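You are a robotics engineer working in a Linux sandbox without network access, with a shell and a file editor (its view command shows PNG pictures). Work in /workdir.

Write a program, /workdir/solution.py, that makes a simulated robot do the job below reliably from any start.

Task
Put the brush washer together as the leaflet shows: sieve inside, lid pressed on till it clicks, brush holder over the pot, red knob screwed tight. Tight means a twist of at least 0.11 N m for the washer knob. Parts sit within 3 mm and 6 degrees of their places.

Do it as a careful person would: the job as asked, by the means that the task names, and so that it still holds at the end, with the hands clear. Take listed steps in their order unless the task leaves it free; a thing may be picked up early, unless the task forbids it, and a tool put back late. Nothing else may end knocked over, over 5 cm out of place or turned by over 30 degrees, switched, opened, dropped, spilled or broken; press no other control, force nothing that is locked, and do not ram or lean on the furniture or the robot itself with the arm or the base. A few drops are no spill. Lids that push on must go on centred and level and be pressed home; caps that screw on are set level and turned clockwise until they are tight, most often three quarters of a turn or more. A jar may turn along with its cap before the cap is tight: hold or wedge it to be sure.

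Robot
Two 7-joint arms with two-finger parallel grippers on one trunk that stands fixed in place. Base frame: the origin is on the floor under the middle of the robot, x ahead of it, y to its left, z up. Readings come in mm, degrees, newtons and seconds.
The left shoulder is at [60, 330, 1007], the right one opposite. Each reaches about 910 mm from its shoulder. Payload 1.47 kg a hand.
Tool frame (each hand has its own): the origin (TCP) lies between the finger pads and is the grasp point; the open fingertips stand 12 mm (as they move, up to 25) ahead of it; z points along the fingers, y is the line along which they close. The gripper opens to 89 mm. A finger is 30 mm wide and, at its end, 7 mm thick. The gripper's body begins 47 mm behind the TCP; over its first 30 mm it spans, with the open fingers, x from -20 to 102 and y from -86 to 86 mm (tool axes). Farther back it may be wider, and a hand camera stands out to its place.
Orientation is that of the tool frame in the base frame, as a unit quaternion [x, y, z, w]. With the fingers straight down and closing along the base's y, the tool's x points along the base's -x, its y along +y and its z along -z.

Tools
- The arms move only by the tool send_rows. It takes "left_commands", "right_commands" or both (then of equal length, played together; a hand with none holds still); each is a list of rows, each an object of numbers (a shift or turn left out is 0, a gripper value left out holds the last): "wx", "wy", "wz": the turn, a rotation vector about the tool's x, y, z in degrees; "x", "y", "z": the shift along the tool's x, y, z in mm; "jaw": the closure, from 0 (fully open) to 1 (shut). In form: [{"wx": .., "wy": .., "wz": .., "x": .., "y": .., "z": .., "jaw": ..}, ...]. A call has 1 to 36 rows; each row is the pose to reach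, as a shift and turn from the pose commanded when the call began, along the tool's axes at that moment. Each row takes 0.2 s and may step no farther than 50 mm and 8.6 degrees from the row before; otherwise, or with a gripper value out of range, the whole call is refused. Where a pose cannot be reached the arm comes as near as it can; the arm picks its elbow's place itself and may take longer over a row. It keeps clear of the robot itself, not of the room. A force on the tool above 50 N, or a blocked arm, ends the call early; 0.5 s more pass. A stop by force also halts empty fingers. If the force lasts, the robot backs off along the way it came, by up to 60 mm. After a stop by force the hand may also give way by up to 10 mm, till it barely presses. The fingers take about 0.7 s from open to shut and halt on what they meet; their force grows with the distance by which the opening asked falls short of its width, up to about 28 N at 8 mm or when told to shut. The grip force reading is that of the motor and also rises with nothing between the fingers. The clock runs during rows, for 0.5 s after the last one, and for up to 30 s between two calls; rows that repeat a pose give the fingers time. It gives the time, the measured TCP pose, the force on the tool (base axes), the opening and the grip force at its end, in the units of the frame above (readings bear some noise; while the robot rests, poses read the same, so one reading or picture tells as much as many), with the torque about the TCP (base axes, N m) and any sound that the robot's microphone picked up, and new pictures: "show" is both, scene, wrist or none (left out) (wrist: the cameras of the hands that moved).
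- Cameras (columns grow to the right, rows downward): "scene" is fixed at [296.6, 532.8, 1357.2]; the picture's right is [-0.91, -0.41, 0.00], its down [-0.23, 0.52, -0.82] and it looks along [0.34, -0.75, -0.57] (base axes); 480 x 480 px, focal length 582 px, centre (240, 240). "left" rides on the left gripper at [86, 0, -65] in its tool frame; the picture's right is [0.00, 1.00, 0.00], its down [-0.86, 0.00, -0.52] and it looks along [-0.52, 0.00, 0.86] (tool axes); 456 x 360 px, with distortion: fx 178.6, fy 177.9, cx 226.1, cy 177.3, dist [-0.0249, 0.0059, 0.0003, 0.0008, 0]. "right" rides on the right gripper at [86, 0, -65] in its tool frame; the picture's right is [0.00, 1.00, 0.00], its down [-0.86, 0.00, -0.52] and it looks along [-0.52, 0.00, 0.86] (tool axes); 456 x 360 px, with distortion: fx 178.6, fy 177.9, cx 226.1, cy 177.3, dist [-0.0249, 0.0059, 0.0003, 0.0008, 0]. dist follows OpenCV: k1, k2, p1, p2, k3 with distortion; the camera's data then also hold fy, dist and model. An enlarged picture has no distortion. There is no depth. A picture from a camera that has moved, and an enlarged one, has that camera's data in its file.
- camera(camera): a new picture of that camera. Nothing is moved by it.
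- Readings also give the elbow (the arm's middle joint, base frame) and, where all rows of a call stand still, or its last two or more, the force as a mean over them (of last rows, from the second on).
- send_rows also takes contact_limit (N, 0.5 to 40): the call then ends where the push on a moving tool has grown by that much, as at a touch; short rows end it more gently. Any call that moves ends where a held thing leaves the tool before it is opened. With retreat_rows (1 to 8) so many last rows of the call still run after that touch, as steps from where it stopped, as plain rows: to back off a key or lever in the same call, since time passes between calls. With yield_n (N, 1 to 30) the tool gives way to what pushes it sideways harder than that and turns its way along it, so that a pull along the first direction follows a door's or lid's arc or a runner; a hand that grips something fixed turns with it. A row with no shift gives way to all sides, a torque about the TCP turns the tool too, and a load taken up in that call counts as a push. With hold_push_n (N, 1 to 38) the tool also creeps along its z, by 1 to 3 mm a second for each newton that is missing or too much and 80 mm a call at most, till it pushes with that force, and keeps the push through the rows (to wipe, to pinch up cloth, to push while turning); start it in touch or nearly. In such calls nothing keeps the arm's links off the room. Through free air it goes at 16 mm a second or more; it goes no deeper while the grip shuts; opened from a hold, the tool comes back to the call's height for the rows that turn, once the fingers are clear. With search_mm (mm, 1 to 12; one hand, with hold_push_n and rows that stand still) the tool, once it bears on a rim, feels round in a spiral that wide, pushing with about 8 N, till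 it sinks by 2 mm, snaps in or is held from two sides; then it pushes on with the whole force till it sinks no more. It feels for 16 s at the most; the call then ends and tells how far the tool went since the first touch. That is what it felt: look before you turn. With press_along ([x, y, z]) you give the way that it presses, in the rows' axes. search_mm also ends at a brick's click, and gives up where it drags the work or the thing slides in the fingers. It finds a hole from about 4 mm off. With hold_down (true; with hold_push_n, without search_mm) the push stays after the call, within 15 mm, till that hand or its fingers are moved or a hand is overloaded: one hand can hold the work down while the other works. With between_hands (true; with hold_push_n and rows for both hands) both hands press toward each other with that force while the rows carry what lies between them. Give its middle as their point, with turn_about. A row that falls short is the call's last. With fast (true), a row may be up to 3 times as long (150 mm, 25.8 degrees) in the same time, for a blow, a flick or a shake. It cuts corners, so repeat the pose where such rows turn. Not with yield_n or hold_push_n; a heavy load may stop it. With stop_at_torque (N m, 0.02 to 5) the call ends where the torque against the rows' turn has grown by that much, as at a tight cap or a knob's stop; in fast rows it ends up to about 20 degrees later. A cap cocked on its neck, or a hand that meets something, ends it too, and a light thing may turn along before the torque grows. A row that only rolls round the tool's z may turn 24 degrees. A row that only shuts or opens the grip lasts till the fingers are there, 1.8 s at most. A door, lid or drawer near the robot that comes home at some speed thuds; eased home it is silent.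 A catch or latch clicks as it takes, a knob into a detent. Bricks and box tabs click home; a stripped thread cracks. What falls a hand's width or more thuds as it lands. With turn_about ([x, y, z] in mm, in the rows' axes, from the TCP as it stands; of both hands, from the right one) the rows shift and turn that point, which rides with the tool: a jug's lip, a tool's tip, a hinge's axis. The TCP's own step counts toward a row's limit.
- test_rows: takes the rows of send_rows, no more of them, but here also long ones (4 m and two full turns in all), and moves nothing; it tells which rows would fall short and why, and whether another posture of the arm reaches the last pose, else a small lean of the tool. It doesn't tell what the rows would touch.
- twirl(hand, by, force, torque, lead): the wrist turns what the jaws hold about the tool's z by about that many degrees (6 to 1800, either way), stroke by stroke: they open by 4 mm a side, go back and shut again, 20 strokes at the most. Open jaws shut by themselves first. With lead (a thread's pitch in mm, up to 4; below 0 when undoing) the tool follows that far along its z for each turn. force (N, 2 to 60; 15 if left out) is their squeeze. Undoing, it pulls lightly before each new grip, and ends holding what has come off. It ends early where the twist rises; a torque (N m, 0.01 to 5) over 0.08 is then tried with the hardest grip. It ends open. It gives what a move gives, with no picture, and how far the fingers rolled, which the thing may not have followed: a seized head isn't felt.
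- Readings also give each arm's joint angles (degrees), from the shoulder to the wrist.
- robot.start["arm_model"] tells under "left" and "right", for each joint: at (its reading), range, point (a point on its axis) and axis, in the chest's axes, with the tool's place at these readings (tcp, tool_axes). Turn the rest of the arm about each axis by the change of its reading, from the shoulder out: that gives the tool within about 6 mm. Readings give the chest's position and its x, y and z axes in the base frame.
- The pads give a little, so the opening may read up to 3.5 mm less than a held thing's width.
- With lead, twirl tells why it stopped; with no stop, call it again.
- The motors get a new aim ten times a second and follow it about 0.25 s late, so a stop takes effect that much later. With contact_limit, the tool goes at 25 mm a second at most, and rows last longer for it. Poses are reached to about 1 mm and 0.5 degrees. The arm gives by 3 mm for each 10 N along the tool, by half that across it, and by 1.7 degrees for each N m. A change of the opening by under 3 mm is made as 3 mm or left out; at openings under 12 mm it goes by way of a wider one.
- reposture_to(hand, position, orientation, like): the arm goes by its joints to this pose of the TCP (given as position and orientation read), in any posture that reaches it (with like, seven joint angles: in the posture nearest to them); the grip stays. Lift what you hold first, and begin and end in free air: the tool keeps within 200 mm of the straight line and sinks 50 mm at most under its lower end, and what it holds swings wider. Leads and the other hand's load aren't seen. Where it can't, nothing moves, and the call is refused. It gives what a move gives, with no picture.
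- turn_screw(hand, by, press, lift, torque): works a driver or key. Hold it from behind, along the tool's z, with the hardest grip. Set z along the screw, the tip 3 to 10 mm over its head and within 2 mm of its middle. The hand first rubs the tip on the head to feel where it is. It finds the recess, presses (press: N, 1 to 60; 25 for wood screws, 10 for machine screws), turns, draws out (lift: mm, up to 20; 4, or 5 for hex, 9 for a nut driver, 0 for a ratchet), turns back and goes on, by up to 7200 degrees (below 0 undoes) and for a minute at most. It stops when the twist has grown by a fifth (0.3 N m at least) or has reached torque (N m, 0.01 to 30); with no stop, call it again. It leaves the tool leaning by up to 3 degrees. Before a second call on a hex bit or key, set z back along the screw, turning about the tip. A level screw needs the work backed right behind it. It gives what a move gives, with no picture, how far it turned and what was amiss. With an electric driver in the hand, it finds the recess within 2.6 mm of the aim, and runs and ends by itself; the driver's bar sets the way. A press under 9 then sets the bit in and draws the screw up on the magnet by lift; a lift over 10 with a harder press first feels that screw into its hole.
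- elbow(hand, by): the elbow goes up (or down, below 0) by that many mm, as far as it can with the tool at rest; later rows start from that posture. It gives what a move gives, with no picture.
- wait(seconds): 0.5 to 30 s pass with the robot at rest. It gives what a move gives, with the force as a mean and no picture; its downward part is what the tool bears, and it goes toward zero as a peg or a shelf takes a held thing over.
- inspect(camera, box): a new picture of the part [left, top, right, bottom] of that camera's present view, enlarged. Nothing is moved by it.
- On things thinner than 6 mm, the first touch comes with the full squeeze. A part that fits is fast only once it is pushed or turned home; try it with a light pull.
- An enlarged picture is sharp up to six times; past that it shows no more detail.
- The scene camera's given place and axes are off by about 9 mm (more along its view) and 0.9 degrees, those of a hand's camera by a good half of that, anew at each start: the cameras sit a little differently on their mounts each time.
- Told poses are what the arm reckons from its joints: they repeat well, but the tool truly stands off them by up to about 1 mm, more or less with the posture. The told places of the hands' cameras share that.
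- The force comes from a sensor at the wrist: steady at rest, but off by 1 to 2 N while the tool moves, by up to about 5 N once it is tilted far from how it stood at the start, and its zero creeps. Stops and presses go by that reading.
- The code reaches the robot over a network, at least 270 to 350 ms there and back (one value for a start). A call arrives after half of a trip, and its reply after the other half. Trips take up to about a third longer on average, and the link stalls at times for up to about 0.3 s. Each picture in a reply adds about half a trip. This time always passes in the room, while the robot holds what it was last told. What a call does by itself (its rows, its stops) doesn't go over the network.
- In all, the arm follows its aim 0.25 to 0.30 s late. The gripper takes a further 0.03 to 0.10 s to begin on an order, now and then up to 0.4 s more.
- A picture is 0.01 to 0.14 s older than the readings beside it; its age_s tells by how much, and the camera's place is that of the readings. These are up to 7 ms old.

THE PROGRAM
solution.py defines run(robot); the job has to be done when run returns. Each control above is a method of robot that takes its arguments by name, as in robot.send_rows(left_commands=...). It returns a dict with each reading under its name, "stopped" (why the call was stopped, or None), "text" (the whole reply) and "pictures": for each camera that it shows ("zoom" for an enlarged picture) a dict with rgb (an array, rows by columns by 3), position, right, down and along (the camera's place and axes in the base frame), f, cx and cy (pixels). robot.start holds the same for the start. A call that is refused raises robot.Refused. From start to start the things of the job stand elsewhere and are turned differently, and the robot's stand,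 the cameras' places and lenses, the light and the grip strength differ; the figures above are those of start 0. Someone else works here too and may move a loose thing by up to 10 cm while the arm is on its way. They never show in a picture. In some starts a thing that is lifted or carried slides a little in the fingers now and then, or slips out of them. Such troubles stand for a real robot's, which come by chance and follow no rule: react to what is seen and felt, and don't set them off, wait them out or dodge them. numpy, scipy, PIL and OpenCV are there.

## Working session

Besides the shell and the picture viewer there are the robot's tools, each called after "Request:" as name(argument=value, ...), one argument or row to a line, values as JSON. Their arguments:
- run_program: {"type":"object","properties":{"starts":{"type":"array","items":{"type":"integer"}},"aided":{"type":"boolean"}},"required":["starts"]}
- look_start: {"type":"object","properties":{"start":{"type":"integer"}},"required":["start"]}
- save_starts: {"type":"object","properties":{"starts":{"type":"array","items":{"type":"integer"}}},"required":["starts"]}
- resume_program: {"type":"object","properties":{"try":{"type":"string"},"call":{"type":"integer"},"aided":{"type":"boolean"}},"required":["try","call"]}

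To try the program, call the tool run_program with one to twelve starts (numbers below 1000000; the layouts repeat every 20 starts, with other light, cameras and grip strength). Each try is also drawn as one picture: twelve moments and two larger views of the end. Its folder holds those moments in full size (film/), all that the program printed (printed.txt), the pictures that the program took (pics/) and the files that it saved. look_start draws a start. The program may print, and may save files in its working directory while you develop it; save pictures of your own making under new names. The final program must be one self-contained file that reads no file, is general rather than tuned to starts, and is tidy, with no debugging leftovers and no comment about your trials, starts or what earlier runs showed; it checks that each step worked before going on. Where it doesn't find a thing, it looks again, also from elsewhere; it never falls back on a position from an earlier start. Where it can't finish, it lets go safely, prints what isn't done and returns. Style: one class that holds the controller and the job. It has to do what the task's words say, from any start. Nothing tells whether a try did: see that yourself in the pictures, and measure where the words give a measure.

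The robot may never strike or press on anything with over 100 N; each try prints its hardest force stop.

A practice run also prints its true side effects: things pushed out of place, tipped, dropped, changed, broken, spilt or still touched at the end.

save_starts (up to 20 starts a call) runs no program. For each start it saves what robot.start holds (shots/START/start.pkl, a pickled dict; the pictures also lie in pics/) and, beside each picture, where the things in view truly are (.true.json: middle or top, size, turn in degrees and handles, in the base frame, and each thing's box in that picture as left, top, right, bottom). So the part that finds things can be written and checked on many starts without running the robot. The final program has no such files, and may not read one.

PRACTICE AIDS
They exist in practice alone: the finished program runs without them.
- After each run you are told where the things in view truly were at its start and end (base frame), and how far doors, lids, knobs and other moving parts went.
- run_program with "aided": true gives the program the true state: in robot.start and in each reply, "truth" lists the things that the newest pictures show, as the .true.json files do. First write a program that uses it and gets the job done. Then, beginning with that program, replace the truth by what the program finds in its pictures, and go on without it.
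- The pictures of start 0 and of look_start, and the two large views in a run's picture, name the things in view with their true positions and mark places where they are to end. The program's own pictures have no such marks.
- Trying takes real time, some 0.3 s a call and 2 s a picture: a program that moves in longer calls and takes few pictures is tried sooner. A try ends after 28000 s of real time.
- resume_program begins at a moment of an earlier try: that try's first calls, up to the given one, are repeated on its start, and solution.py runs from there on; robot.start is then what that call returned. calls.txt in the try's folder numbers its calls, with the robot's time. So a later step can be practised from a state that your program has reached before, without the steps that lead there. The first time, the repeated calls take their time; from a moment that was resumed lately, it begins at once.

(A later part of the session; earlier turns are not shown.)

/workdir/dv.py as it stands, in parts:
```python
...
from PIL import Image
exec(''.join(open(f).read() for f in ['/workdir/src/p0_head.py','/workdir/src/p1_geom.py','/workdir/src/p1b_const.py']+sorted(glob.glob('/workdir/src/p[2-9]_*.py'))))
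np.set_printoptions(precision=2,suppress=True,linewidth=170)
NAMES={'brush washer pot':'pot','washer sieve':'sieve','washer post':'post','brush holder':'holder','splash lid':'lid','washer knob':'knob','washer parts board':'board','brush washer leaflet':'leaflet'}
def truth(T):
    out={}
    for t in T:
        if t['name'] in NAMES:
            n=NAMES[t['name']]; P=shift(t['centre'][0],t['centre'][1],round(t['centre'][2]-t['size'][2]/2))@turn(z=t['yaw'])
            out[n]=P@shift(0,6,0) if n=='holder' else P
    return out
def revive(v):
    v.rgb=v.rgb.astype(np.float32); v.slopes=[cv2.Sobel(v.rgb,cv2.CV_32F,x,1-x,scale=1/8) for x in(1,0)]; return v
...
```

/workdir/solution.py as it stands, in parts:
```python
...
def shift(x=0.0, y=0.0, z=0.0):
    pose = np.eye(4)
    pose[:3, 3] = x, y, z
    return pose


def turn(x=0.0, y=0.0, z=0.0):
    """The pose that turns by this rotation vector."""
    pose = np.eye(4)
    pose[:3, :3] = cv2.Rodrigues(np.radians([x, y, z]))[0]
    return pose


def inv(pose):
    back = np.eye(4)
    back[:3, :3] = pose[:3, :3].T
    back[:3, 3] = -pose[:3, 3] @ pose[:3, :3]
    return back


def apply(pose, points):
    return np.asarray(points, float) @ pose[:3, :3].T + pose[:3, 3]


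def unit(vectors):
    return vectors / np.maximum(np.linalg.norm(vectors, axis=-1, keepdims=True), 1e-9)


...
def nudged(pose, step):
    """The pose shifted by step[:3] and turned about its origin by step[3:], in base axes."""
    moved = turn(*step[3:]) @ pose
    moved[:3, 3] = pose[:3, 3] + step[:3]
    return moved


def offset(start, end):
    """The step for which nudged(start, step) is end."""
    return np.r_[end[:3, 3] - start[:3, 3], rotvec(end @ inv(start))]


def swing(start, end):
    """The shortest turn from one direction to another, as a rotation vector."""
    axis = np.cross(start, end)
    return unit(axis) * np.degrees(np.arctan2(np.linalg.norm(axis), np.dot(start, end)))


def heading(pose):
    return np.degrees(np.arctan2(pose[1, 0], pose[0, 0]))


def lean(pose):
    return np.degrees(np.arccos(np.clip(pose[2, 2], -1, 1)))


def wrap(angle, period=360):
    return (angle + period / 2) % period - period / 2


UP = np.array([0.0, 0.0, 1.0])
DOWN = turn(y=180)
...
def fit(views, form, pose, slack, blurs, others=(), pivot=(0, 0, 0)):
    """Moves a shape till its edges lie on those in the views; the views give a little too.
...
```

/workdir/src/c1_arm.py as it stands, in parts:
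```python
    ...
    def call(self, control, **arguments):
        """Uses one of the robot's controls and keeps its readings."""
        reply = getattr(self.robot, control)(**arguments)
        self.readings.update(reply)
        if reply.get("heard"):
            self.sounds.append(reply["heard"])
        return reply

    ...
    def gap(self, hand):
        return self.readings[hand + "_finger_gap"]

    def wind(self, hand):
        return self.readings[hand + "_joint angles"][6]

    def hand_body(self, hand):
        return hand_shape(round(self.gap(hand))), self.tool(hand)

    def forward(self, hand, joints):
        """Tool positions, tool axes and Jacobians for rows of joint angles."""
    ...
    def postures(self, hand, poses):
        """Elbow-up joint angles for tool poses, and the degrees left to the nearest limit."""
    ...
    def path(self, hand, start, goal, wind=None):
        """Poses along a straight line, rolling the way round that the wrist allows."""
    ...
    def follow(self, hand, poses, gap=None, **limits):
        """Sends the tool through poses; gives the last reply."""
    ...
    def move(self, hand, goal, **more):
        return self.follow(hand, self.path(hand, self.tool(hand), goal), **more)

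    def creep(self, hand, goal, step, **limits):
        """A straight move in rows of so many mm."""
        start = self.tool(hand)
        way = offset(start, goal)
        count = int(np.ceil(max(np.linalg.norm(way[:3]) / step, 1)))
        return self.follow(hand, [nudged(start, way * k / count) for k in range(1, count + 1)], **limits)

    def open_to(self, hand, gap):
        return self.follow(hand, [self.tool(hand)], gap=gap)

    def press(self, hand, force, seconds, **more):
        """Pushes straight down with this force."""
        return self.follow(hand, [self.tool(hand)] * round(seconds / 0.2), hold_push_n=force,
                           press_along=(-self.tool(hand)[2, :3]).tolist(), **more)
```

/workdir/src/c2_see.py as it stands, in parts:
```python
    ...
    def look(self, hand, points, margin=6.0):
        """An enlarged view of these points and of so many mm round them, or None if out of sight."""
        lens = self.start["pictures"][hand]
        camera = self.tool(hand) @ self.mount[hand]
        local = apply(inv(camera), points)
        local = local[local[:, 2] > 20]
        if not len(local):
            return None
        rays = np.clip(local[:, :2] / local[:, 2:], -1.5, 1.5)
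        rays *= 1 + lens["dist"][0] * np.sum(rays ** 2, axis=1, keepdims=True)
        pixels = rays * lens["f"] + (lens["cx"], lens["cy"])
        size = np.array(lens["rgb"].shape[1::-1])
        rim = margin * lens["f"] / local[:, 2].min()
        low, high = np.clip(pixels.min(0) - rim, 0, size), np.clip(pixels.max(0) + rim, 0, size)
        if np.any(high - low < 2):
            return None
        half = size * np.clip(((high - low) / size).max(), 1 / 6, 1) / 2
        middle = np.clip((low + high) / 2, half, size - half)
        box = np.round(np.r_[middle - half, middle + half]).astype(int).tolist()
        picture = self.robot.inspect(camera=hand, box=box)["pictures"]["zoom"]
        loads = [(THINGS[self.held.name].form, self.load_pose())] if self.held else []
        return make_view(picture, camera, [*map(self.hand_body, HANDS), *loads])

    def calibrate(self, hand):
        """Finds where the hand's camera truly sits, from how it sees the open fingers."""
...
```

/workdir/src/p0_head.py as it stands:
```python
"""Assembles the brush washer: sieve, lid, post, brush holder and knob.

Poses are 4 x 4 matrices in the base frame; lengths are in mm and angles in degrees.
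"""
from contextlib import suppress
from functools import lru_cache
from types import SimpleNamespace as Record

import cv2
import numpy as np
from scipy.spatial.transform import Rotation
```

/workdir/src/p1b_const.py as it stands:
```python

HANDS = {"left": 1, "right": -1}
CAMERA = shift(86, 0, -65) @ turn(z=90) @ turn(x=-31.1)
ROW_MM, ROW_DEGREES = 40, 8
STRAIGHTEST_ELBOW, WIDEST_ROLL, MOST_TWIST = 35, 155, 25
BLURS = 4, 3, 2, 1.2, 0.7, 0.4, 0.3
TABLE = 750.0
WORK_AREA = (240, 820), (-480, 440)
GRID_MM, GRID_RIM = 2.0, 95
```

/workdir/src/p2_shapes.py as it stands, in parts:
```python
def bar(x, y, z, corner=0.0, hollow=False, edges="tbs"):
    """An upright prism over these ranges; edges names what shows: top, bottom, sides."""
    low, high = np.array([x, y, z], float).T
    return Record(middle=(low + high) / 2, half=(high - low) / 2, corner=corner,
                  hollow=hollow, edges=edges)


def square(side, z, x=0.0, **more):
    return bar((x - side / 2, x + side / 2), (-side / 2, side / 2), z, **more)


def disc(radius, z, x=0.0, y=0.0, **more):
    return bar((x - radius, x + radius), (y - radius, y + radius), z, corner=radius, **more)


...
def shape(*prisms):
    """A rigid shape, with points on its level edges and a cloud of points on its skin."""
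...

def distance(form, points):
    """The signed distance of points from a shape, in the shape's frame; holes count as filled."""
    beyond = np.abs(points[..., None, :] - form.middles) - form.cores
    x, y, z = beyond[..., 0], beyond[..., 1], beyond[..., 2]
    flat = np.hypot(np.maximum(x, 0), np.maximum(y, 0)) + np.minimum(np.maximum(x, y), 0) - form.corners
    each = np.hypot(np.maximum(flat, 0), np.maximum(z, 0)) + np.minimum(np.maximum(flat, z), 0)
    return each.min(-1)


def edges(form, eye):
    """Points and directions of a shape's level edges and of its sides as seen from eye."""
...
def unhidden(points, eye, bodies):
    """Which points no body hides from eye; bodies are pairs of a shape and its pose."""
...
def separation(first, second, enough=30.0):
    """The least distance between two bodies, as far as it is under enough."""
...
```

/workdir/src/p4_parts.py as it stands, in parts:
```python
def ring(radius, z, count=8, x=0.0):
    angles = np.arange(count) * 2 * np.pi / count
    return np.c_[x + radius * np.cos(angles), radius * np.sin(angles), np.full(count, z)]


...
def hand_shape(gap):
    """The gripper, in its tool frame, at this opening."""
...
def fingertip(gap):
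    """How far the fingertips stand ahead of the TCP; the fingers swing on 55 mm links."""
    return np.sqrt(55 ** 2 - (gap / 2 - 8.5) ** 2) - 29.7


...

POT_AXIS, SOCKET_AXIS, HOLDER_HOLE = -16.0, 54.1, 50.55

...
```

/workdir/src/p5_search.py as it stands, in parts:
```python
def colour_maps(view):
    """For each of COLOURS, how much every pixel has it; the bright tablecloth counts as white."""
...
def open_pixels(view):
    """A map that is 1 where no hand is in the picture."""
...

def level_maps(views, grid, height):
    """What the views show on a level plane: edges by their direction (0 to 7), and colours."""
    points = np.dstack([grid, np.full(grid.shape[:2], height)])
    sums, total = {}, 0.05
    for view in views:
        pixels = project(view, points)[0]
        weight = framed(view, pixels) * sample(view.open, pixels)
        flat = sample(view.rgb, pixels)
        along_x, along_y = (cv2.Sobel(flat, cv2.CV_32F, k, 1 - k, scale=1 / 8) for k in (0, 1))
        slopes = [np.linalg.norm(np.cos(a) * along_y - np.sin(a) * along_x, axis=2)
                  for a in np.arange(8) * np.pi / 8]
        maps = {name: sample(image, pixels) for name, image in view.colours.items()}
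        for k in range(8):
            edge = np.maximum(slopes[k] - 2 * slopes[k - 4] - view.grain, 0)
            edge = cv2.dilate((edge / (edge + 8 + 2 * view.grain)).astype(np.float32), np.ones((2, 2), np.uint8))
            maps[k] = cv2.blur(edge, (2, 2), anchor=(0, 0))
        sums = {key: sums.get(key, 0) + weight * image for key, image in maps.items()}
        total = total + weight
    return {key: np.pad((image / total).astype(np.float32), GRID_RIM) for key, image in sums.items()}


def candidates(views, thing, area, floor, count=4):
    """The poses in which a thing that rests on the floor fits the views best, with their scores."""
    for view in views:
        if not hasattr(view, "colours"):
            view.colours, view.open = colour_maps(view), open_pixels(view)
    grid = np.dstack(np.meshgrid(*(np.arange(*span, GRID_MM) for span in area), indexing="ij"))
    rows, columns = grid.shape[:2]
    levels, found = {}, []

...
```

Request:
resume_program(
  try="021_start11",
  call=45,
  aided=true,
)

```text
start 11: the program crashed; ended at 85 s after 2 calls; force stops 0; side effects: bw post is still touched; picture: runs/022_start11/film.png
truly, at the start (base frame, mm): brush washer pot middle [529.0, -176.0, 789.0], turned -179.0 degrees; washer sieve middle [578.0, 142.0, 800.0], turned -90.0 degrees; washer post middle [580.0, 230.0, 839.0], turned -90.0 degrees; brush holder middle [476.0, 190.0, 762.0], turned -90.0 degrees; splash lid middle [475.0, 28.0, 770.0], turned 107.0 degrees; washer knob middle [579.0, 8.0, 763.0], turned 25.0 degrees; washer parts board middle [540.0, 130.0, 765.0], turned -90.0 degrees; brush washer leaflet middle [773.0, -166.0, 883.0], turned -92.0 degrees; wide 26 mm flat paintbrush middle [694.0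, 230.0, 756.0], turned 87.0 degrees
truly, at the end (base frame, mm): brush washer pot middle [529.0, -176.0, 789.0], turned -179.0 degrees; washer sieve middle [547.0, -79.0, 794.0], turned -89.0 degrees; washer post middle [580.0, 231.0, 839.0], turned -91.0 degrees; brush holder middle [476.0, 190.0, 762.0], turned -90.0 degrees; splash lid middle [494.0, -22.0, 776.0], turned 100.0 degrees; washer knob middle [579.0, 8.0, 763.0], turned 25.0 degrees; washer parts board middle [540.0, 130.0, 765.0], turned -90.0 degrees; wide 26 mm flat paintbrush middle [694.0, 230.0, 756.0], turned 87.0 degrees; 6 mm round paintbrush middle [743.0, 255.0, 754.0], turned 89.0 degrees; plastic cup middle [834.0, 189.0, 786.0], turned -120.0 degrees; eraser middle [820.0, 320.0, 756.0], turned -20.0 degrees; pencil middle [763.0, 420.0, 753.0], turned -22.0 degrees; water mister trigger middle [920.0, 60.0, 930.0], turned to -0.0 degrees (shut 0.0, open 20.0); water mister middle [920.0, 30.0, 862.0], turned -90.0 degrees; plastic plate middle [770.0, 550.0, 756.0], turned -90.0 degrees; brush washer leaflet middle [773.0, -166.0, 883.0], turned -92.0 degrees
truly, parts that move: water mister trigger turns from 0 (shut) to 20 (open) degrees: -0 at the start, -0 to -0 on the way, -0 at the end
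[579.8, 229.9, 926.8] [-0.3, -0.1, 0.3] [0.06, -0.04, 0.0] 8.0
Traceback (most recent call last):
  File "solution.py", line 1420, in run
    p=robot.inspect(camera='left',box=[128,60,328,218]); print([(t['name'],t['centre'],t['tilt']) for t in p['truth']])
                                                                                       ~^^^^^^^^
KeyError: 'tilt'
```

```bash
cd /workdir && rm -rf src_old && cp -r src src_old && python3 - <<'E'
def sub(f,a,b,cnt=1):
    s=open(f).read(); assert a in s,(f,a); open(f,'w').write(s.replace(a,b,cnt))
f='src/p2_shapes.py'
sub(f,'''def distance(form, points):''','''def lying(form, pose):
    """A shape turned as in pose, lying on z = 0 with its middle over the origin."""
    cloud = apply(pose, form.cloud)
    return shift(*-apply(pose, (form.low + form.high) / 2)[:2], -cloud[:, 2].min()) @ pose


def distance(form, points):''')
f='src/p4_parts.py'
s=open(f).read()
a=s.index('POT_AXIS, SOCKET_AXIS')
s=s[:a]+'''def thing(prisms, period, colours, falls=()):
    """A thing in its own frame, standing on z = 0.

    Edges in capitals show only once it has tipped over. period is the turn about z after which it
    looks the same (0 if round), colours has points where it shows a colour, and falls has the
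    rotation vectors by which it may have tipped.
    """
    form = shape(*prisms)
    tipped = shape(*(Record(**{**vars(prism), "edges": prism.edges.lower()}) for prism in prisms))
    return Record(form=form, tipped=tipped, period=period, colours=colours,
                  middle=(form.low + form.high) / 2, falls=[lying(form, turn(*fall)) for fall in falls])


def pitches(*angles):
    return [(0, angle, 0) for angle in angles]


POT_AXIS, SOCKET_AXIS, HOLDER_HOLE = -16.0, 54.1, 50.55

THINGS = {
    "board": thing(
        [bar((-145, 145), (-100, 100), (0, 6), edges="t"),
         bar((-145, 145), (93.2, 100), (6, 17.8), edges="t"),
         bar((-116, -84), (24.2, 56), (6, 31), edges="ts")],
        360, {"brown": [(x, y, 6) for x in (-135, -45, 45, 135) for y in (-90, -5, 80)]}),
    "pot": thing(
        [bar((-72, 72), (-54, 54), (2.9, 7.4), corner=20.7, edges="tb"),
         disc(44.86, (7.4, 78), x=POT_AXIS, edges="ts"),
         disc(43.14, (10, 78), x=POT_AXIS, hollow=True, edges="t"),
         square(21.65, (7.4, 47.85), x=SOCKET_AXIS, edges="ts"),
         square(12.8, (8, 47.85), x=SOCKET_AXIS, hollow=True, edges="t")],
        360, {"blue": [(x, side * y, 7) for side in (1, -1)
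                       for x, y in ((62, 36), (45, 44), (25, 45), (-58, 42))],
              "dark": ring(6, 48, 3, SOCKET_AXIS)}),
    "sieve": thing(
        [disc(40.4, (0, 15.75), edges="tBS"), disc(2, (15.75, 70.5), edges="s"), disc(6.76, (70.5, 87.1))],
        0, {"grey": ring(27, 16, 6), "dark": ring(2, 82, 3)},
        pitches(12, 25, 40, 55, 75, 90, 102, 114)),
    "lid": thing(
        [disc(49.05, (0, 11.5), edges="tsB"), disc(26.04, (12.05, 29)),
         disc(22.85, (0, 29), hollow=True, edges="t"), disc(45.5, (0, 9), hollow=True, edges="B")],
        0, {"blue": ring(40, 12, 12)},
        pitches(12, 25, 40, 55, 150, 165, 180)),
    "post": thing(
        [square(11.55, (0.3, 139.5), corner=0.3), square(7.6, (139.5, 150.6), corner=0.2, edges="ts"),
         disc(2.97, (150.6, 165.3), edges="s"), disc(2, (165.3, 166), edges="t")],
        90, {"grey": [(0, 0, z) for z in range(8, 150, 14)]},
        pitches(62, 72, 82, 90, 98, 108, 118)),
    "holder": thing(
        [bar((-61.5, 61.5), (-8.8, 8.8), (0, 11.8), edges="tsB"),
         square(9.35, (0, 11.8), x=HOLDER_HOLE, hollow=True, edges="tB"),
         bar((-58, 11), (-21, -8.8), (0, 11.5), edges="")],
        360, {"dark": [(x, 0, 6) for x in range(-55, 56, 10)]},
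        [*pitches(-28, -14, 14, 28, 152, 166, 180, 194, 208), (-90, 0, 0)]),
    "knob": thing(
        [disc(13.2, (5, 13), edges="s"), disc(12.8, (4.6, 14), edges="t"), disc(12.9, (4.6, 5.6), edges="b"),
         disc(8.2, (0, 4.6), edges="BS"), disc(3.2, (0, 14), hollow=True, edges="t"),
         disc(4.3, (0, 3), hollow=True, edges="B")],
        0, {"red": ring(7, 9), "not red": ring(26, 9, 6)},
        pitches(25, 50, 90, 150, 180)),
}
SPRING = shape(*(bar((x, x + 0.1), (-19, -11), (7, 8), edges="t") for x in range(-53, 8, 6)))


def form_of(name, pose):
    return THINGS[name].form if lean(pose) < 45 else THINGS[name].tipped


def middle(name, pose):
    return apply(pose, THINGS[name].middle)
'''
open(f,'w').write(s)

f='src/p5_search.py'
s=open(f).read()
a=s.index('def candidates')
s=s[:a]+'''def candidates(views, name, rests, area, floor):
    """The poses in which a thing that rests on the floor fits the views best, with their scores."""
    for view in views:
        if not hasattr(view, "colours"):
            view.colours, view.open = colour_maps(view), open_pixels(view)
    grid = np.dstack(np.meshgrid(*(np.arange(*span, GRID_MM) for span in area), indexing="ij"))
    rows, columns = grid.shape[:2]
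    colours = THINGS[name].colours
    spots, hues = np.vstack(list(colours.values())), [hue for hue in colours for _ in colours[hue]]
    levels, found = {}, []

    def mean_of(points, keys):
        total = np.zeros((rows, columns), np.float32)
        for point, key in zip(points, keys):
            level = 6 * round(point[2] / 6)
            if level not in levels:
                levels[level] = level_maps(views, grid, floor + level)
            i, j = np.round(point[:2] / GRID_MM).astype(int) + GRID_RIM
            total += levels[level][key][i:i + rows, j:j + columns]
        return total / len(points)

    for rest in rests:
        form, eye = form_of(name, rest), apply(inv(rest), 1500 * UP)
        points, ways = edges(form, eye)
        keep = unhidden(points, eye, [(form, np.eye(4))]) & (np.abs(ways @ rest[2, :3]) < 0.6)
        points, ways = points[keep], ways[keep]
        keep = np.unique(np.round(points / 7), axis=0, return_index=True)[1]
        keep = keep[np.linspace(0, len(keep) - 1, min(len(keep), 70)).astype(int)]
        points, ways = points[keep], ways[keep]
        step = np.degrees(4 / np.linalg.norm(apply(rest, points)[:, :2], axis=1).max())
        yaws = [0] if THINGS[name].period == 0 and abs(rest[2, 2]) > 0.99 else np.arange(0, 360, step)
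        best, best_yaw = np.zeros((2, rows, columns), np.float32)
        for yaw in yaws:
            pose = turn(z=yaw) @ rest
            turned = ways @ pose[:3, :3].T
            bins = np.round(np.arctan2(turned[:, 1], turned[:, 0]) * 8 / np.pi).astype(int) % 8
            score = mean_of(apply(pose, points), bins) * mean_of(apply(pose, spots), hues)
            best_yaw[score > best] = yaw
            best = np.maximum(best, score)
        for _ in range(3):
            i, j = np.unravel_index(best.argmax(), best.shape)
            found.append((best[i, j], shift(*grid[i, j], floor) @ turn(z=best_yaw[i, j]) @ rest))
            best[max(i - 8, 0):i + 9, max(j - 8, 0):j + 9] = 0
    return found
'''
open(f,'w').write(s)
E
cat > src/p6_job.py <<'E'


def hold(name, width, points, slant, lowest=1.2, tip=(0, 0, 0), halfway=()):
    """The ways to grip a part at these points while it lies tipped by this rotation vector.

    The fingers close along a level line and lean by up to slant, their tips no deeper than lowest
    over the part's underside. halfway: how it may be put down if it can't be righted at once.
    """
    rest, reach, grips = lying(THINGS[name].form, turn(*tip)), fingertip(width), []
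    flips = (0, 180) if any(tip) or THINGS[name].period == 360 else (0,)
    for (number, point), flip, tilt in product(enumerate(points), flips, range(-slant, slant + 1, 10)):
        centred = shift(*apply(rest, point)) @ turn(z=flip) @ turn(y=tilt) @ DOWN
        poses = [centred @ shift(z=20 - reach)]
        if centred[2, 3] < lowest + 25:
            pose = centred @ shift(np.clip(tilt / 3, -9, 9), 0, 7 - reach)
            rise = lowest - apply(pose, [(-15, 0, reach), (16, 0, reach)])[:, 2].min()
            poses = [shift(z=rise + more) @ pose for more in (0, 1.5, 3, 4.5)]
        grips += [Record(pose=inv(rest) @ pose, width=width, cost=6 * number + abs(tilt) + 6 * shallower)
                  for shallower, pose in enumerate(poses)]
    return Record(rest=rest, grips=sorted(grips, key=lambda grip: grip.cost),
                  halfway=[turn(*each) for each in halfway])


POT_RIM, POST_TOP = ring(45, 78, x=POT_AXIS), np.vstack([ring(9, 125), ring(9, 166)])
HOLDER_END = [(30, 0, 6), (45, 0, 6)]

# The parts in the leaflet's order. seat: its place in the pot's frame; base: the thing that takes
# it; mouth and foot: where the base and the part meet; entry: how far over its seat they meet;
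# home: under which height over its seat it is in; resting: how it lies there once let go.
PARTS = {
    "sieve": Record(
        seat=shift(POT_AXIS, 0, 9.2), base="pot", mouth=POT_RIM, foot=ring(41, 8),
        entry=69, home=5, resting=np.eye(4),
        holds=[hold("sieve", 13.5, [(0, 0, 79)], 40),
               hold("sieve", 13.5, [(0, 0, 79)], 60, tip=(0, -90, 0), halfway=pitches(-30)),
               hold("sieve", 13.5, [(0, 0, 79)], 60, tip=(0, -114, 0), halfway=pitches(-30, -90))]),
    "lid": Record(
        seat=shift(POT_AXIS, 0, 67.5), base="pot", mouth=POT_RIM, foot=ring(49, 0),
        entry=10.5, home=5, resting=np.eye(4),
        holds=[hold("lid", 52, [(0, 0, 20)], 30, lowest=13.6),
               hold("lid", 4, [(0, 47, 4)], 60, lowest=21.5, tip=(0, 180, 0),
                    halfway=pitches(45, -45, 60, -60, 68, -68))]),
    "post": Record(
        seat=shift(SOCKET_AXIS, 0, 8), base="pot", mouth=ring(16, 48, x=SOCKET_AXIS), foot=ring(9, 0),
        entry=40, home=5, resting=np.eye(4),
        holds=[hold("post", 12, [(0, 0, 123)], 40),
               hold("post", 12, [(0, 0, 120), (0, 0, 90), (0, 0, 60)], 60, tip=(0, -90, 0))]),
    "holder": Record(
        seat=shift(SOCKET_AXIS - HOLDER_HOLE, 0, 148), base="post", mouth=POST_TOP,
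        foot=ring(11, 0, x=HOLDER_HOLE), entry=26, home=5,
        resting=shift(HOLDER_HOLE) @ turn(y=-6.5) @ shift(-HOLDER_HOLE, 0, 0.5),
        holds=[hold("holder", 18, HOLDER_END, 20, lowest=1.5),
               hold("holder", 12, HOLDER_END, 20, tip=(-90, 0, 0), halfway=[(-45, 0, 0), (-52, 0, 0)]),
               hold("holder", 18, HOLDER_END, 60, tip=(0, 180, 0), halfway=pitches(-55, -68, -78))]),
    "knob": Record(
        seat=shift(SOCKET_AXIS, 0, 160), base="post", mouth=POST_TOP, foot=ring(13, 0),
        entry=14, home=10, resting=shift(z=6),
        holds=[hold("knob", 26, [(0, 0, 7)], 30, lowest=2.4),
               hold("knob", 26, [(0, 0, 9)], 60, tip=(0, -90, 0), halfway=pitches(-15)),
               hold("knob", 26, [(0, 0, 9)], 60, tip=(0, 180, 0), halfway=pitches(-90))]),
}
BLOCK = shift(-100, 40, 6)
SIDESTEPS = [(0, 0), (-20, 0), (0, 35), (0, -35), (-60, 25), (-60, -25), (-20, 60), (-20, -60),
             (45, 45), (45, -45)]
FINGER_ROOM = 24
HOVER = 65
TIGHT = 0.17


def turns(name, pose):
    """The poses in which a thing looks just as it does in this one."""
    return [pose @ turn(z=angle) for angle in range(0, 360, THINGS[name].period or 15)]


def reversals(name, pose):
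    """The pose, and those in which the thing is turned end for end or upside down in its place."""
    centre = shift(*THINGS[name].middle * (1, 0, 1))
    flips = {"holder": [(0, 0, 180), (0, 180, 0), (180, 0, 0)], "knob": [(180, 0, 0)]}.get(name, [])
    return [pose, *(pose @ centre @ turn(*flip) @ inv(centre) for flip in flips)]


def nearest_hold(name, pose):
    """The hold for the way in which the part lies, and the pose turned about its axis to match."""
    return max(product(PARTS[name].holds, turns(name, pose)),
               key=lambda pair: pair[0].rest[2, :3] @ pair[1][2, :3])


def settled(name, pose, floor):
    """The nearest pose in which the part lies flat on a floor."""
    best, pose = nearest_hold(name, pose)
    tipped = turn(*swing(pose[:3, :3] @ best.rest[2, :3], UP)) @ pose
    return shift(*middle(name, pose)[:2], floor) @ lying(THINGS[name].form, tipped)


def unrolled(name, pose):
    """The pose into which a lying bar rolls as the fingers shut on its sides."""
    if name != "holder" and (name != "post" or lean(pose) < 45):
        return pose
    length = 0 if name == "holder" else 2
    side = min((pose[:3, k] for k in range(3) if k != length), key=lambda side: abs(side[2]))
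    level = unit(np.cross(UP, pose[:3, length]))
    centre = shift(*apply(pose, THINGS[name].middle * (1, 0, 1)))
    return centre @ turn(*swing(side, level * np.sign(level @ side))) @ inv(centre) @ pose


def backed(tool, by):
    """The tool drawn back upward, without moving along the line on which it closes."""
    return shift(*by * unit(UP - tool[2, 1] * tool[:3, 1])) @ tool


class Setback(Exception):
    """A step did not work out; the robot has to look round before it goes on."""


E
cat > src/c0_init.py <<'E'
class Washer:
    """Drives the two arms and does the job."""

    def __init__(self, robot):
        self.robot = robot
        self.start = robot.start
        self.readings = dict(robot.start)
        self.chest = shift(*robot.start["chest position"])
        self.chest[:3, :3] = np.transpose(robot.start["chest axes"])
        self.mount = {hand: CAMERA for hand in HANDS}
        self.poses = {}
        self.astray = set()
        self.fitted = []
        self.held = None
        self.sounds = []
        self.clicked = False
        self.tight = False

E
cat > src/c3_plan.py <<'E'
    # ---- planning ----

    def bodies(self, skip=()):
        return [(THINGS[name].form, pose) for name, pose in self.poses.items() if name not in skip]

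    def load(self, hand):
        return self.held if self.held and self.held.hand == hand else None

    def room(self, hand, tools, gap, skip=(), load=None):
        """For each tool pose, how far the hand and its load stay from all that is not skipped.

        The space behind the parts board, where the leaflet leans, is kept out of.
        """
        others = self.bodies(skip) + [self.hand_body(each) for each in HANDS if each not in (hand, *skip)]
        riders = [(hand_shape(round(gap)), np.eye(4))]
        if load:
            riders.append((THINGS[load.name].form, load.pose))
        back = max([self.poses[name][0, 3] + depth for name, depth in (("board", 105), ("pot", 65))
                    if name in self.poses], default=np.inf)
        rooms = []
        for tool in tools:
            gaps = []
            for form, pose in riders:
                x, _, z = apply(tool @ pose, form.cloud).T
                gaps += [z.min() - TABLE, np.min(back + 0.33 * (z - TABLE) - x + 60 * (z < TABLE + 40))]
                gaps += [separation((form, tool @ pose), other) for other in others]
            rooms.append(min(gaps))
        return np.array(rooms)

    def stance(self, hand, grip, places, skip, wind, rise=HOVER):
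        """The best of these places for a part so gripped, as to reach, room and sight, or None."""
        places = np.reshape(places, (-1, 4, 4))
        tools = places @ grip.pose
        lowest = (tools[:, 2, :3] @ hand_shape(round(grip.width)).cloud.T).min(1) + tools[:, 2, 3]
        slants = np.degrees(np.arccos(np.clip(-tools[:, 2, 2], -1, 1)))
        keep = (lowest > TABLE) & (slants < 72)
        if not keep.any():
            return None
        places, tools = places[keep], tools[keep]
        joints, spare = self.postures(hand, [*tools, *(shift(z=rise) @ tools)])
        spare = spare.reshape(2, -1).min(0)
        costs = (np.maximum(25 - spare, 0) + 0.03 * np.abs(joints[:len(tools), 6] - wind)
                 + (np.maximum(slants[keep] - 30, 0) / 4) ** 2)
        if len(skip) > 1:
            costs += 5 * (1 - tools[:, :3, 0] @ self.poses["pot"][:3, 0])
        best, skip, wide = Record(cost=np.inf), [*skip, *HANDS], grip.width + FINGER_ROOM
        for k in sorted(np.flatnonzero(spare > 3), key=costs.__getitem__):
            if costs[k] >= best.cost:
                break
            if any(self.room(hand, [tools[k]], gap, skip)[0] < 0.4 for gap in (grip.width, wide)):
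                continue
            room = self.room(hand, [backed(tools[k], by) for by in (8, 28, 48)], wide, skip).min()
            cost = costs[k] + 4 * max(8 - room, 0)
            if room > 2 and cost < best.cost:
                best = Record(cost=cost, place=places[k], tool=tools[k], wind=joints[k, 6])
        return best if best.cost < np.inf else None

    def free_spots(self, name, rest):
        """Poses on the board in which the part, turned as in rest, lies well clear of all else."""
        form, board = THINGS[name].form, self.poses["board"]
        if name == "post" and lean(rest) < 1:
            return [board @ BLOCK]
        others = [*self.bodies([name, "board"]), (shape(square(32, (0, 25))), board @ BLOCK)]
        spots = []
        for x, y in product(range(-120, 121, 20), range(-60, 61, 20)):
            spot = shift(*apply(board, (x, y, 6))) @ lying(form, rest)
            if np.all(np.abs(apply(inv(board) @ spot, form.cloud)[:, :2]) < (138, 88)):
                room = min(separation((form, spot), other, 80) for other in others)
                spots += [(np.hypot(x - 50, 2 * y) - 2 * room, spot)] * bool(room > 12)
        return [spot for _, spot in sorted(spots, key=lambda pair: pair[0])[:4]]

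    def lay_bys(self, name, source):
        """Lists of places on the board where the part may be put down, the more upright first."""
        now = nearest_hold(name, source)[0]
        for rest in [np.eye(4), *now.halfway, now.rest]:
            drop = shift(z=7 * (lean(rest) > 1 or lean(source) > 45))
            yaws = [(0, 30, -30), (60, -60, 90, -90)]
            if name in ("holder", "lid"):
                yaws = [range(0, 360, 30)]
            for group in [[0]] if lean(rest) < 1 and name != "holder" else yaws:
                yield [place for yaw in group for spot in self.free_spots(name, turn(z=yaw) @ rest)
                       for place in turns(name, drop @ spot)]

    def plan(self, name, to_seat=True):
        """How to move the part next: to its seat, or else to where it will be easier to take."""
        if not {"board", "pot"} <= set(self.poses) or not (self.held or name in self.poses):
            raise Setback(f"the {name}, the board or the pot is not to be seen")
        part, takes = PARTS[name], {}
        if self.held:
            source, hands = self.load_pose(), [self.held.hand]
            grips = [Record(pose=inv(self.held.pose), width=self.held.width, cost=0)]
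            takes[0, hands[0]] = Record(cost=0, wind=self.wind(hands[0]))
        else:
            source, hands = unrolled(name, self.poses[name]), HANDS
            grips = nearest_hold(name, source)[0].grips
        inside = [name] + [part.base] * (self.off_seat(name, source)[0] < 25)
        goals = [turns(name, self.seat(name))] * to_seat
        for stage, places in enumerate(chain(goals, self.lay_bys(name, source))):
            seated, best = stage < len(goals), Record(cost=np.inf)
            for (number, grip), hand in product(enumerate(grips), hands):
                if grip.cost >= best.cost:
                    break
                if (number, hand) not in takes:
                    takes[number, hand] = self.stance(hand, grip, turns(name, source), inside, self.wind(hand))
                take = takes[number, hand]
                put = take and self.stance(hand, grip, places, [name] + [part.base] * seated, take.wind,
                                           part.entry * seated + 30)
                if put and grip.cost + take.cost + put.cost < best.cost:
                    best = Record(cost=grip.cost + take.cost + put.cost, hand=hand, width=grip.width,
                                  take=take, put=put, seated=seated)
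            if best.cost < np.inf:
                return best
        raise Setback(f"no way to move the {name}")

    def detours(self, hand, goal):
        """Lists of poses by which the hand may go to the goal, the lowest first."""
        start = self.tool(hand)
        span = np.linalg.norm((goal - start)[:2, 3])
        if self.load(hand) and span > 200 and goal[2, 3] > start[2, 3]:
            low = start.copy()
            low[:2, 3] = goal[:2, 3] + (start - goal)[:2, 3] * 160 / span
            yield [start, low, goal]
        yield [start, goal]
        shoulder = apply(self.chest, self.start["arm_model"][hand]["point"][0])
        for rise, back in sorted(product(range(0, 200, 25), (0, 60, 130)), key=sum):
            level = max(start[2, 3], goal[2, 3]) + rise
            yield [start, *(shift(*back * unit(shoulder[:2] - end[:2, 3]), level - end[2, 3]) @ end
                            for end in (start, goal)), goal]

    def way(self, hand, goal, gap):
        """The lowest path to the goal that keeps clear of things, or else the nearest to that."""
        load, best = self.load(hand), Record(fault=np.inf)
        margin = min(12, self.room(hand, [self.tool(hand), goal], gap, load=load).min() - 1)
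        for vias in self.detours(hand, goal):
            poses = []
            for leg, (start, end) in enumerate(zip(vias, vias[1:])):
                if leg == len(vias) // 2 - 1 + len(vias) % 2:
                    poses += self.path(hand, start, end, self.wind(hand))
                elif np.abs(end - start).max() > 1:
                    poses += self.path(hand, start, end)
            fault = max(margin - self.room(hand, poses, gap, load=load).min(), 0)
            if fault < best.fault:
                fault += 5 * np.mean(self.postures(hand, poses)[1] < 0)
            if fault < best.fault:
                best = Record(poses=poses, fault=fault)
            if not fault:
                break
        return best

    def straighten(self, hand):
        """Brings a twisted arm back to the elbow-up posture that the plans reckon with."""
        joints, tool = np.array(self.readings[hand + "_joint angles"]), self.tool(hand)
        for goal in [shift(z=rise) @ tool for rise in range(0, 240, 40) if abs(joints[2]) > MOST_TWIST]:
            wanted, spare = self.postures(hand, goal)
            places, axes, _ = self.forward(hand, np.linspace(joints, wanted[0], 15))
            swept = np.tile(np.eye(4), (len(places), 1, 1))
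            swept[:, :3, :3], swept[:, :3, 3] = axes, places + tool[:3, 3] - places[0]
            room = self.room(hand, swept, self.gap(hand), load=self.load(hand))
            if spare[0] > 0 and room.min() > min(room[0], 25) - 4:
                with suppress(Setback):
                    self.call("reposture_to", hand=hand, position=goal[:3, 3].tolist(),
                              orientation=self.readings[hand + "_orientation"], like=wanted[0].tolist())
                    return

    def near(self, hand, goal, mm):
        miss = offset(self.tool(hand), goal)
        return np.linalg.norm(miss[:3]) < mm and np.linalg.norm(miss[3:]) < 3

    def check_move(self, hand, reply):
        """Makes sure that a move through free air ran to its end, with the load still gripped."""
        load = self.load(hand)
        if load and self.gap(hand) < load.gap - 2:
            raise Setback(f"the {load.name} has slipped")
        if reply["stopped"]:
            raise Setback(f"the {hand} arm was stopped")

    def travel(self, hand, goal, gap=None):
        """Takes the hand to the goal round the known things."""
        for _ in range(2):
            self.straighten(hand)
            way = self.way(hand, goal, max(self.gap(hand), gap or 0))
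            self.check_move(hand, self.follow(hand, way.poses, gap))
            if self.near(hand, goal, 12):
                return
        raise Setback(f"the {hand} arm fell short")

    def park(self, hand):
        """Takes the hand out of the other one's way."""
        goal = shift(350, HANDS[hand] * 470, 1060) @ turn(z=HANDS[hand] * 60) @ DOWN
        if not self.near(hand, goal, 20):
            self.travel(hand, goal)

E
cat > src/c4_find.py <<'E'
    # ---- finding things ----

    def measure(self, name, views, guesses, slack, blurs, pivot=(0, 0, 0)):
        """The thing fitted to the views from the best of these guesses."""
        others = self.bodies([name])
        trials = [fit(views, form_of(name, guess), guess, slack, blurs, others, pivot) for guess in guesses]
        for trial in trials:
            trial.rank = trial.score * trial.seen / (trial.seen + 10)
            if name == "holder" and len(trials) > 1:
                trial.rank *= 0.7 + 0.3 * fit(trial.views, SPRING, trial.pose, [0.01] * 6, [1], others).score
        return max(trials, key=lambda trial: trial.rank)

    def pinpoint(self, name, views, guesses, slack, pivot=(0, 0, 0)):
        """A fine fit, begun again from poses round the first guess if it leaves edges unexplained."""
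        trials = [self.measure(name, views, guesses, slack, blurs, pivot) for blurs in (BLURS, BLURS[3:])]
        if max(trial.score for trial in trials) < 0.72:
            steps = [(3.5 * x, 3.5 * y, 0, 0, 0, 0) for x, y, _ in ring(1, 0, 6)]
            steps += [(0, 0, 0, 0, 0, yaw) for yaw in (-4, 4) if name in ("pot", "holder")]
            starts = [nudged(guesses[0], np.array(step)) for step in steps]
            trials.append(self.measure(name, views, starts, slack, BLURS[2:], pivot))
        return max(trials, key=lambda trial: trial.score)

    def recognise(self, name, views, area=WORK_AREA):
        """Searches an area for a thing: upright, or in any pose if it has gone astray."""
        astray, rests = name in self.astray, [np.eye(4)]
        floors, slack = [(area, TABLE)], [5, 5, 0.6, 0.1, 0.1, 4]
        if name in PARTS:
            floors, slack = [(area, TABLE + 5)], [5, 5, 4, 3, 3, 4]
        if astray:
            rests, slack = rests * (name != "post") + THINGS[name].falls, [5, 5, 6, 8, 8, 8]
            if "pot" in self.poses and self.off_seat(name, shift(*np.mean(area, 1)))[0] < np.ptp(area) / 2:
                floors += [(around(self.poses["pot"][:3, 3], 130), TABLE + z) for z in ON_THE_POT]
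        found = [each for floor in floors for each in candidates(views, name, rests, *floor)]
        best = Record(rank=0)
        for likeness, pose in sorted(found, key=lambda each: -each[0])[:14 if astray else 3]:
            guesses = [pose, pose @ turn(z=180)] if name in ("board", "holder") else [pose]
            trial = self.measure(name, views, reversals(name, pose) if astray else guesses, slack,
                                 (4, 3, 2, 1.5, 1), THINGS[name].middle * astray)
            trial.rank *= likeness ** 0.5
            best = max(best, trial, key=lambda trial: trial.rank)
        return best if best.rank > 0.25 else None

    def survey(self, count):
        """Looks at the table with both hands, from other places each time, and notes where things are."""
        x, y = [(450, 200), (400, 260), (500, 150)][count % 3]
        for hand in [] if self.held else sorted(HANDS, key=lambda hand: HANDS[hand] * self.tool(hand)[1, 3]):
            self.travel(hand, shift(x, HANDS[hand] * y - 20, 1080) @ turn(z=HANDS[hand] * 5) @ DOWN, 89)
            if self.mount[hand] is CAMERA:
                self.calibrate(hand)
        views = [self.look(hand, [(x, y, TABLE) for x in (290, 770) for y in span], 0)
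                 for hand in HANDS for span in ((-430, 20), (-60, 390))]
        views = [view for view in views if view]
        for view in views:
            view.slack = 0.7, 0.25
        for name in ["pot"] if self.held else ["board", "pot", "post", "sieve", "lid", "holder", "knob"]:
            if name in self.fitted:
                continue
            found = self.find_in_place(name, views) or self.recognise(name, views)
            if found:
                self.note(name, found.pose)
            elif name in PARTS:
                self.poses.pop(name, None)

    def find_in_place(self, name, views):
        """Looks for the post in its block, and for a part that has gone astray in its seat."""
        guesses = []
        if name == "post" and "board" in self.poses:
            guesses.append(self.poses["board"] @ BLOCK)
        if name in self.astray and "pot" in self.poses:
            guesses.append(self.seat(name) @ PARTS[name].resting)
        found = guesses and self.measure(name, views, guesses, [3, 3, 1, 1, 1, 3], (3, 2, 1.5, 1))
        return found if found and found.score > (0.62 if name in self.astray else 0.45) else None

    def note(self, name, pose):
        """Notes a thing's pose: nothing sinks into the table, and what is fitted goes with the pot."""
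        if name in PARTS:
            points = apply(pose, THINGS[name].form.cloud)
            pose = shift(z=max(0, np.max(self.floor(points, margin=5) - points[:, 2]))) @ pose
        else:
            pose = shift(*pose[:2, 3], TABLE) @ turn(z=heading(pose))
        for part in self.fitted * (name == "pot"):
            self.poses[part] = pose @ inv(self.poses["pot"]) @ self.poses[part]
        self.poses[name] = pose

    def floor(self, points, margin=0):
        """The height of the board or the table under points."""
        local = apply(inv(self.poses.get("board", shift(z=TABLE))), points)
        return TABLE + 6 * np.all(np.abs(local[..., :2]) < (145 - margin, 100 - margin), axis=-1)

    def in_sight(self, hand, tool, points, gap):
        """The share of the points that the hand's camera would see from this tool pose."""
        camera, load = tool @ self.mount[hand], self.load(hand)
        bodies = [(hand_shape(round(gap)), tool), *self.bodies()]
        if load:
            bodies.append((THINGS[load.name].form, tool @ load.pose))
        local = apply(inv(camera), points)
        inside = np.all(np.abs(local[:, :2]) < local[:, 2:] * (1.1, 0.9), axis=1)
        return np.mean(inside & unhidden(points, camera[:3, 3], bodies))

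    def two_views(self, hand, station, points, margin, gap=None):
        """Views of the points, and of the load's foot, from two places; the last is near the station."""
        ahead = turn(z=heading(station @ turn(z=90)) - 90)[:3, :2]
        poses = np.array([shift(z=rise) @ shift(*ahead @ step) @ station
                          for rise in (0, 40) for step in SIDESTEPS])
        opening = gap or self.gap(hand)
        sights = np.array([self.in_sight(hand, pose, points, opening) for pose in poses])
        merits = (np.minimum(self.postures(hand, poses)[1], 4) + 20 * sights / (sights.max() + 0.01)
                  + 3 * np.minimum(self.room(hand, poses, opening, load=self.load(hand)), 10))
        places = poses[:, :3, 3]
        last = np.argmax(merits - 0.1 * np.linalg.norm(places - places[0], axis=1))
        apart = np.linalg.norm((places - places[last])[:, :2], axis=1)
        first = np.argmax(merits + 0.3 * np.minimum(apart, 60) - 0.02 * places[:, 2])
        views = []
        for pose in poses[[first, last]]:
            self.travel(hand, pose, gap)
            foot = apply(self.load_pose(), PARTS[self.held.name].foot) if self.held else points
            views.append(self.look(hand, np.vstack([points, foot]), margin))
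        return [view for view in views if view]

    def look_over(self, name):
        """Finds out from straight above how a part that has gone astray lies."""
        centre, points = middle(name, self.poses[name]), apply(self.poses[name], THINGS[name].form.cloud)
        over = Record(pose=shift(35, 0, points[:, 2].max() + 70 - centre[2]) @ DOWN, width=65)
        places = [shift(*centre) @ turn(z=yaw) for yaw in range(0, 360, 30)]
        stances = {hand: self.stance(hand, over, places, [name], self.wind(hand), 0) for hand in HANDS}
        if not any(stances.values()):
            return
        hand = self.choose_hand(stances)
        views = self.two_views(hand, stances[hand].tool, points, 45, 89)
        found = self.find_in_place(name, views) or self.recognise(name, views, around(centre, 150))
        if not found:
            raise Setback(f"the {name} is not where it was")
        self.note(name, found.pose)

    def choose_hand(self, stances):
        """Picks the hand that has the easier stance and the shorter way, and parks the other one."""
        hand = min(filter(stances.get, HANDS), key=lambda hand: (
            stances[hand].cost + 0.05 * np.linalg.norm(offset(self.tool(hand), stances[hand].tool)[:3])))
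        self.park(OTHER[hand])
        return hand

    def examine(self, name, route):
        """Looks closely at a loose part from where it will be taken, and notes its pose."""
        pose, centre = self.poses[name], THINGS[name].middle
        views = self.two_views(route.hand, backed(route.take.tool, HOVER), apply(pose, THINGS[name].form.cloud),
                               12, route.width + FINGER_ROOM)
        guesses = reversals(name, pose) if name == "knob" else [pose]
        if name in ("holder", "knob"):
            tilt, step = (25, 60) if name == "knob" else (12, 180)
            flat = settled(name, pose, TABLE + 5)
            guesses += [flat @ turn(*apply(turn(z=yaw), (tilt, 0, 0))) for yaw in range(0, 360, step)]
        found = self.measure(name, views, guesses, [8, 8, 5, 8, 8, 6], BLURS, centre)
        give = 0.7 if name == "post" else 0.15
        flat = settled(name, found.pose, self.floor(middle(name, found.pose)))
        flat = self.pinpoint(name, views, [flat], [3, 3, 0.3, give, give, 3])
        if flat.score > found.score - 0.05:
            found = flat
        if found.score < 0.5:
            raise Setback(f"the {name} is not where it was")
        self.note(name, found.pose)

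    def locate_pot(self, views):
        found = self.pinpoint("pot", views, [self.poses["pot"]], [5, 5, 0.3, 0.1, 0.1, 3])
        if found.score < 0.55:
            raise Setback("the pot is not where it was")
        self.note("pot", found.pose)
        return found.pose

    def locate_post(self, views):
        """Measures the post's top; the post stands loosely in its socket."""
        found = self.pinpoint("post", views, [self.poses["post"]], [2, 2, 0.3, 0.7, 0.7, 1.5])
        if found.score < 0.45:
            raise Setback("the post is not where it was")
        self.note("post", found.pose)
        return found.pose

    def check_load(self, views=()):
        """Measures how the part lies in the fingers now; it may have slid down or swung in them."""
        load, hand_form = self.held, self.hand_body(self.held.hand)[0]
        form, tool = THINGS[load.name].form, self.tool(load.hand)
        level = turn(y=-np.degrees(np.arctan2(-tool[2, 0], -tool[2, 2])))
        views = [self.look(load.hand, apply(self.load_pose(), form.cloud), 12), *views]
        riding = [Record(**{**vars(view), "pose": level @ self.mount[load.hand], "hands": [(hand_form, level)],
                            "slack": (0.01, 0.01)}) for view in views if view]
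        pose, pads = level @ load.pose, level @ shift(z=fingertip(load.gap) - 8)
        overlap = apply(level, hand_form.cloud)[:, 2].max() - apply(pose, form.cloud)[:, 2].min()
        best = Record(rank=0)
        for tilt, slide in product((0, -10, 10), np.arange(0, max(overlap, 1), 4)):
            guess = shift(z=slide) @ pads @ turn(y=tilt) @ inv(pads) @ pose
            trial = fit(riding, form_of(load.name, self.load_pose()), guess,
                        [0.8, 0.4, 2, 0.5, 2.5, 0.5, 0.04 if load.name == "lid" else 1e-4], BLURS[2:],
                        pivot=apply(inv(pose), pads[:3, 3]))
            trial.rank = trial.score * trial.seen / (trial.seen + 10) - 0.06 * bool(tilt or slide)
            best = max(best, trial, key=lambda trial: trial.rank)
            if best.rank > 0.8:
                break
        if best.rank < 0.33:
            raise Setback(f"the {load.name} is not to be seen in the fingers")
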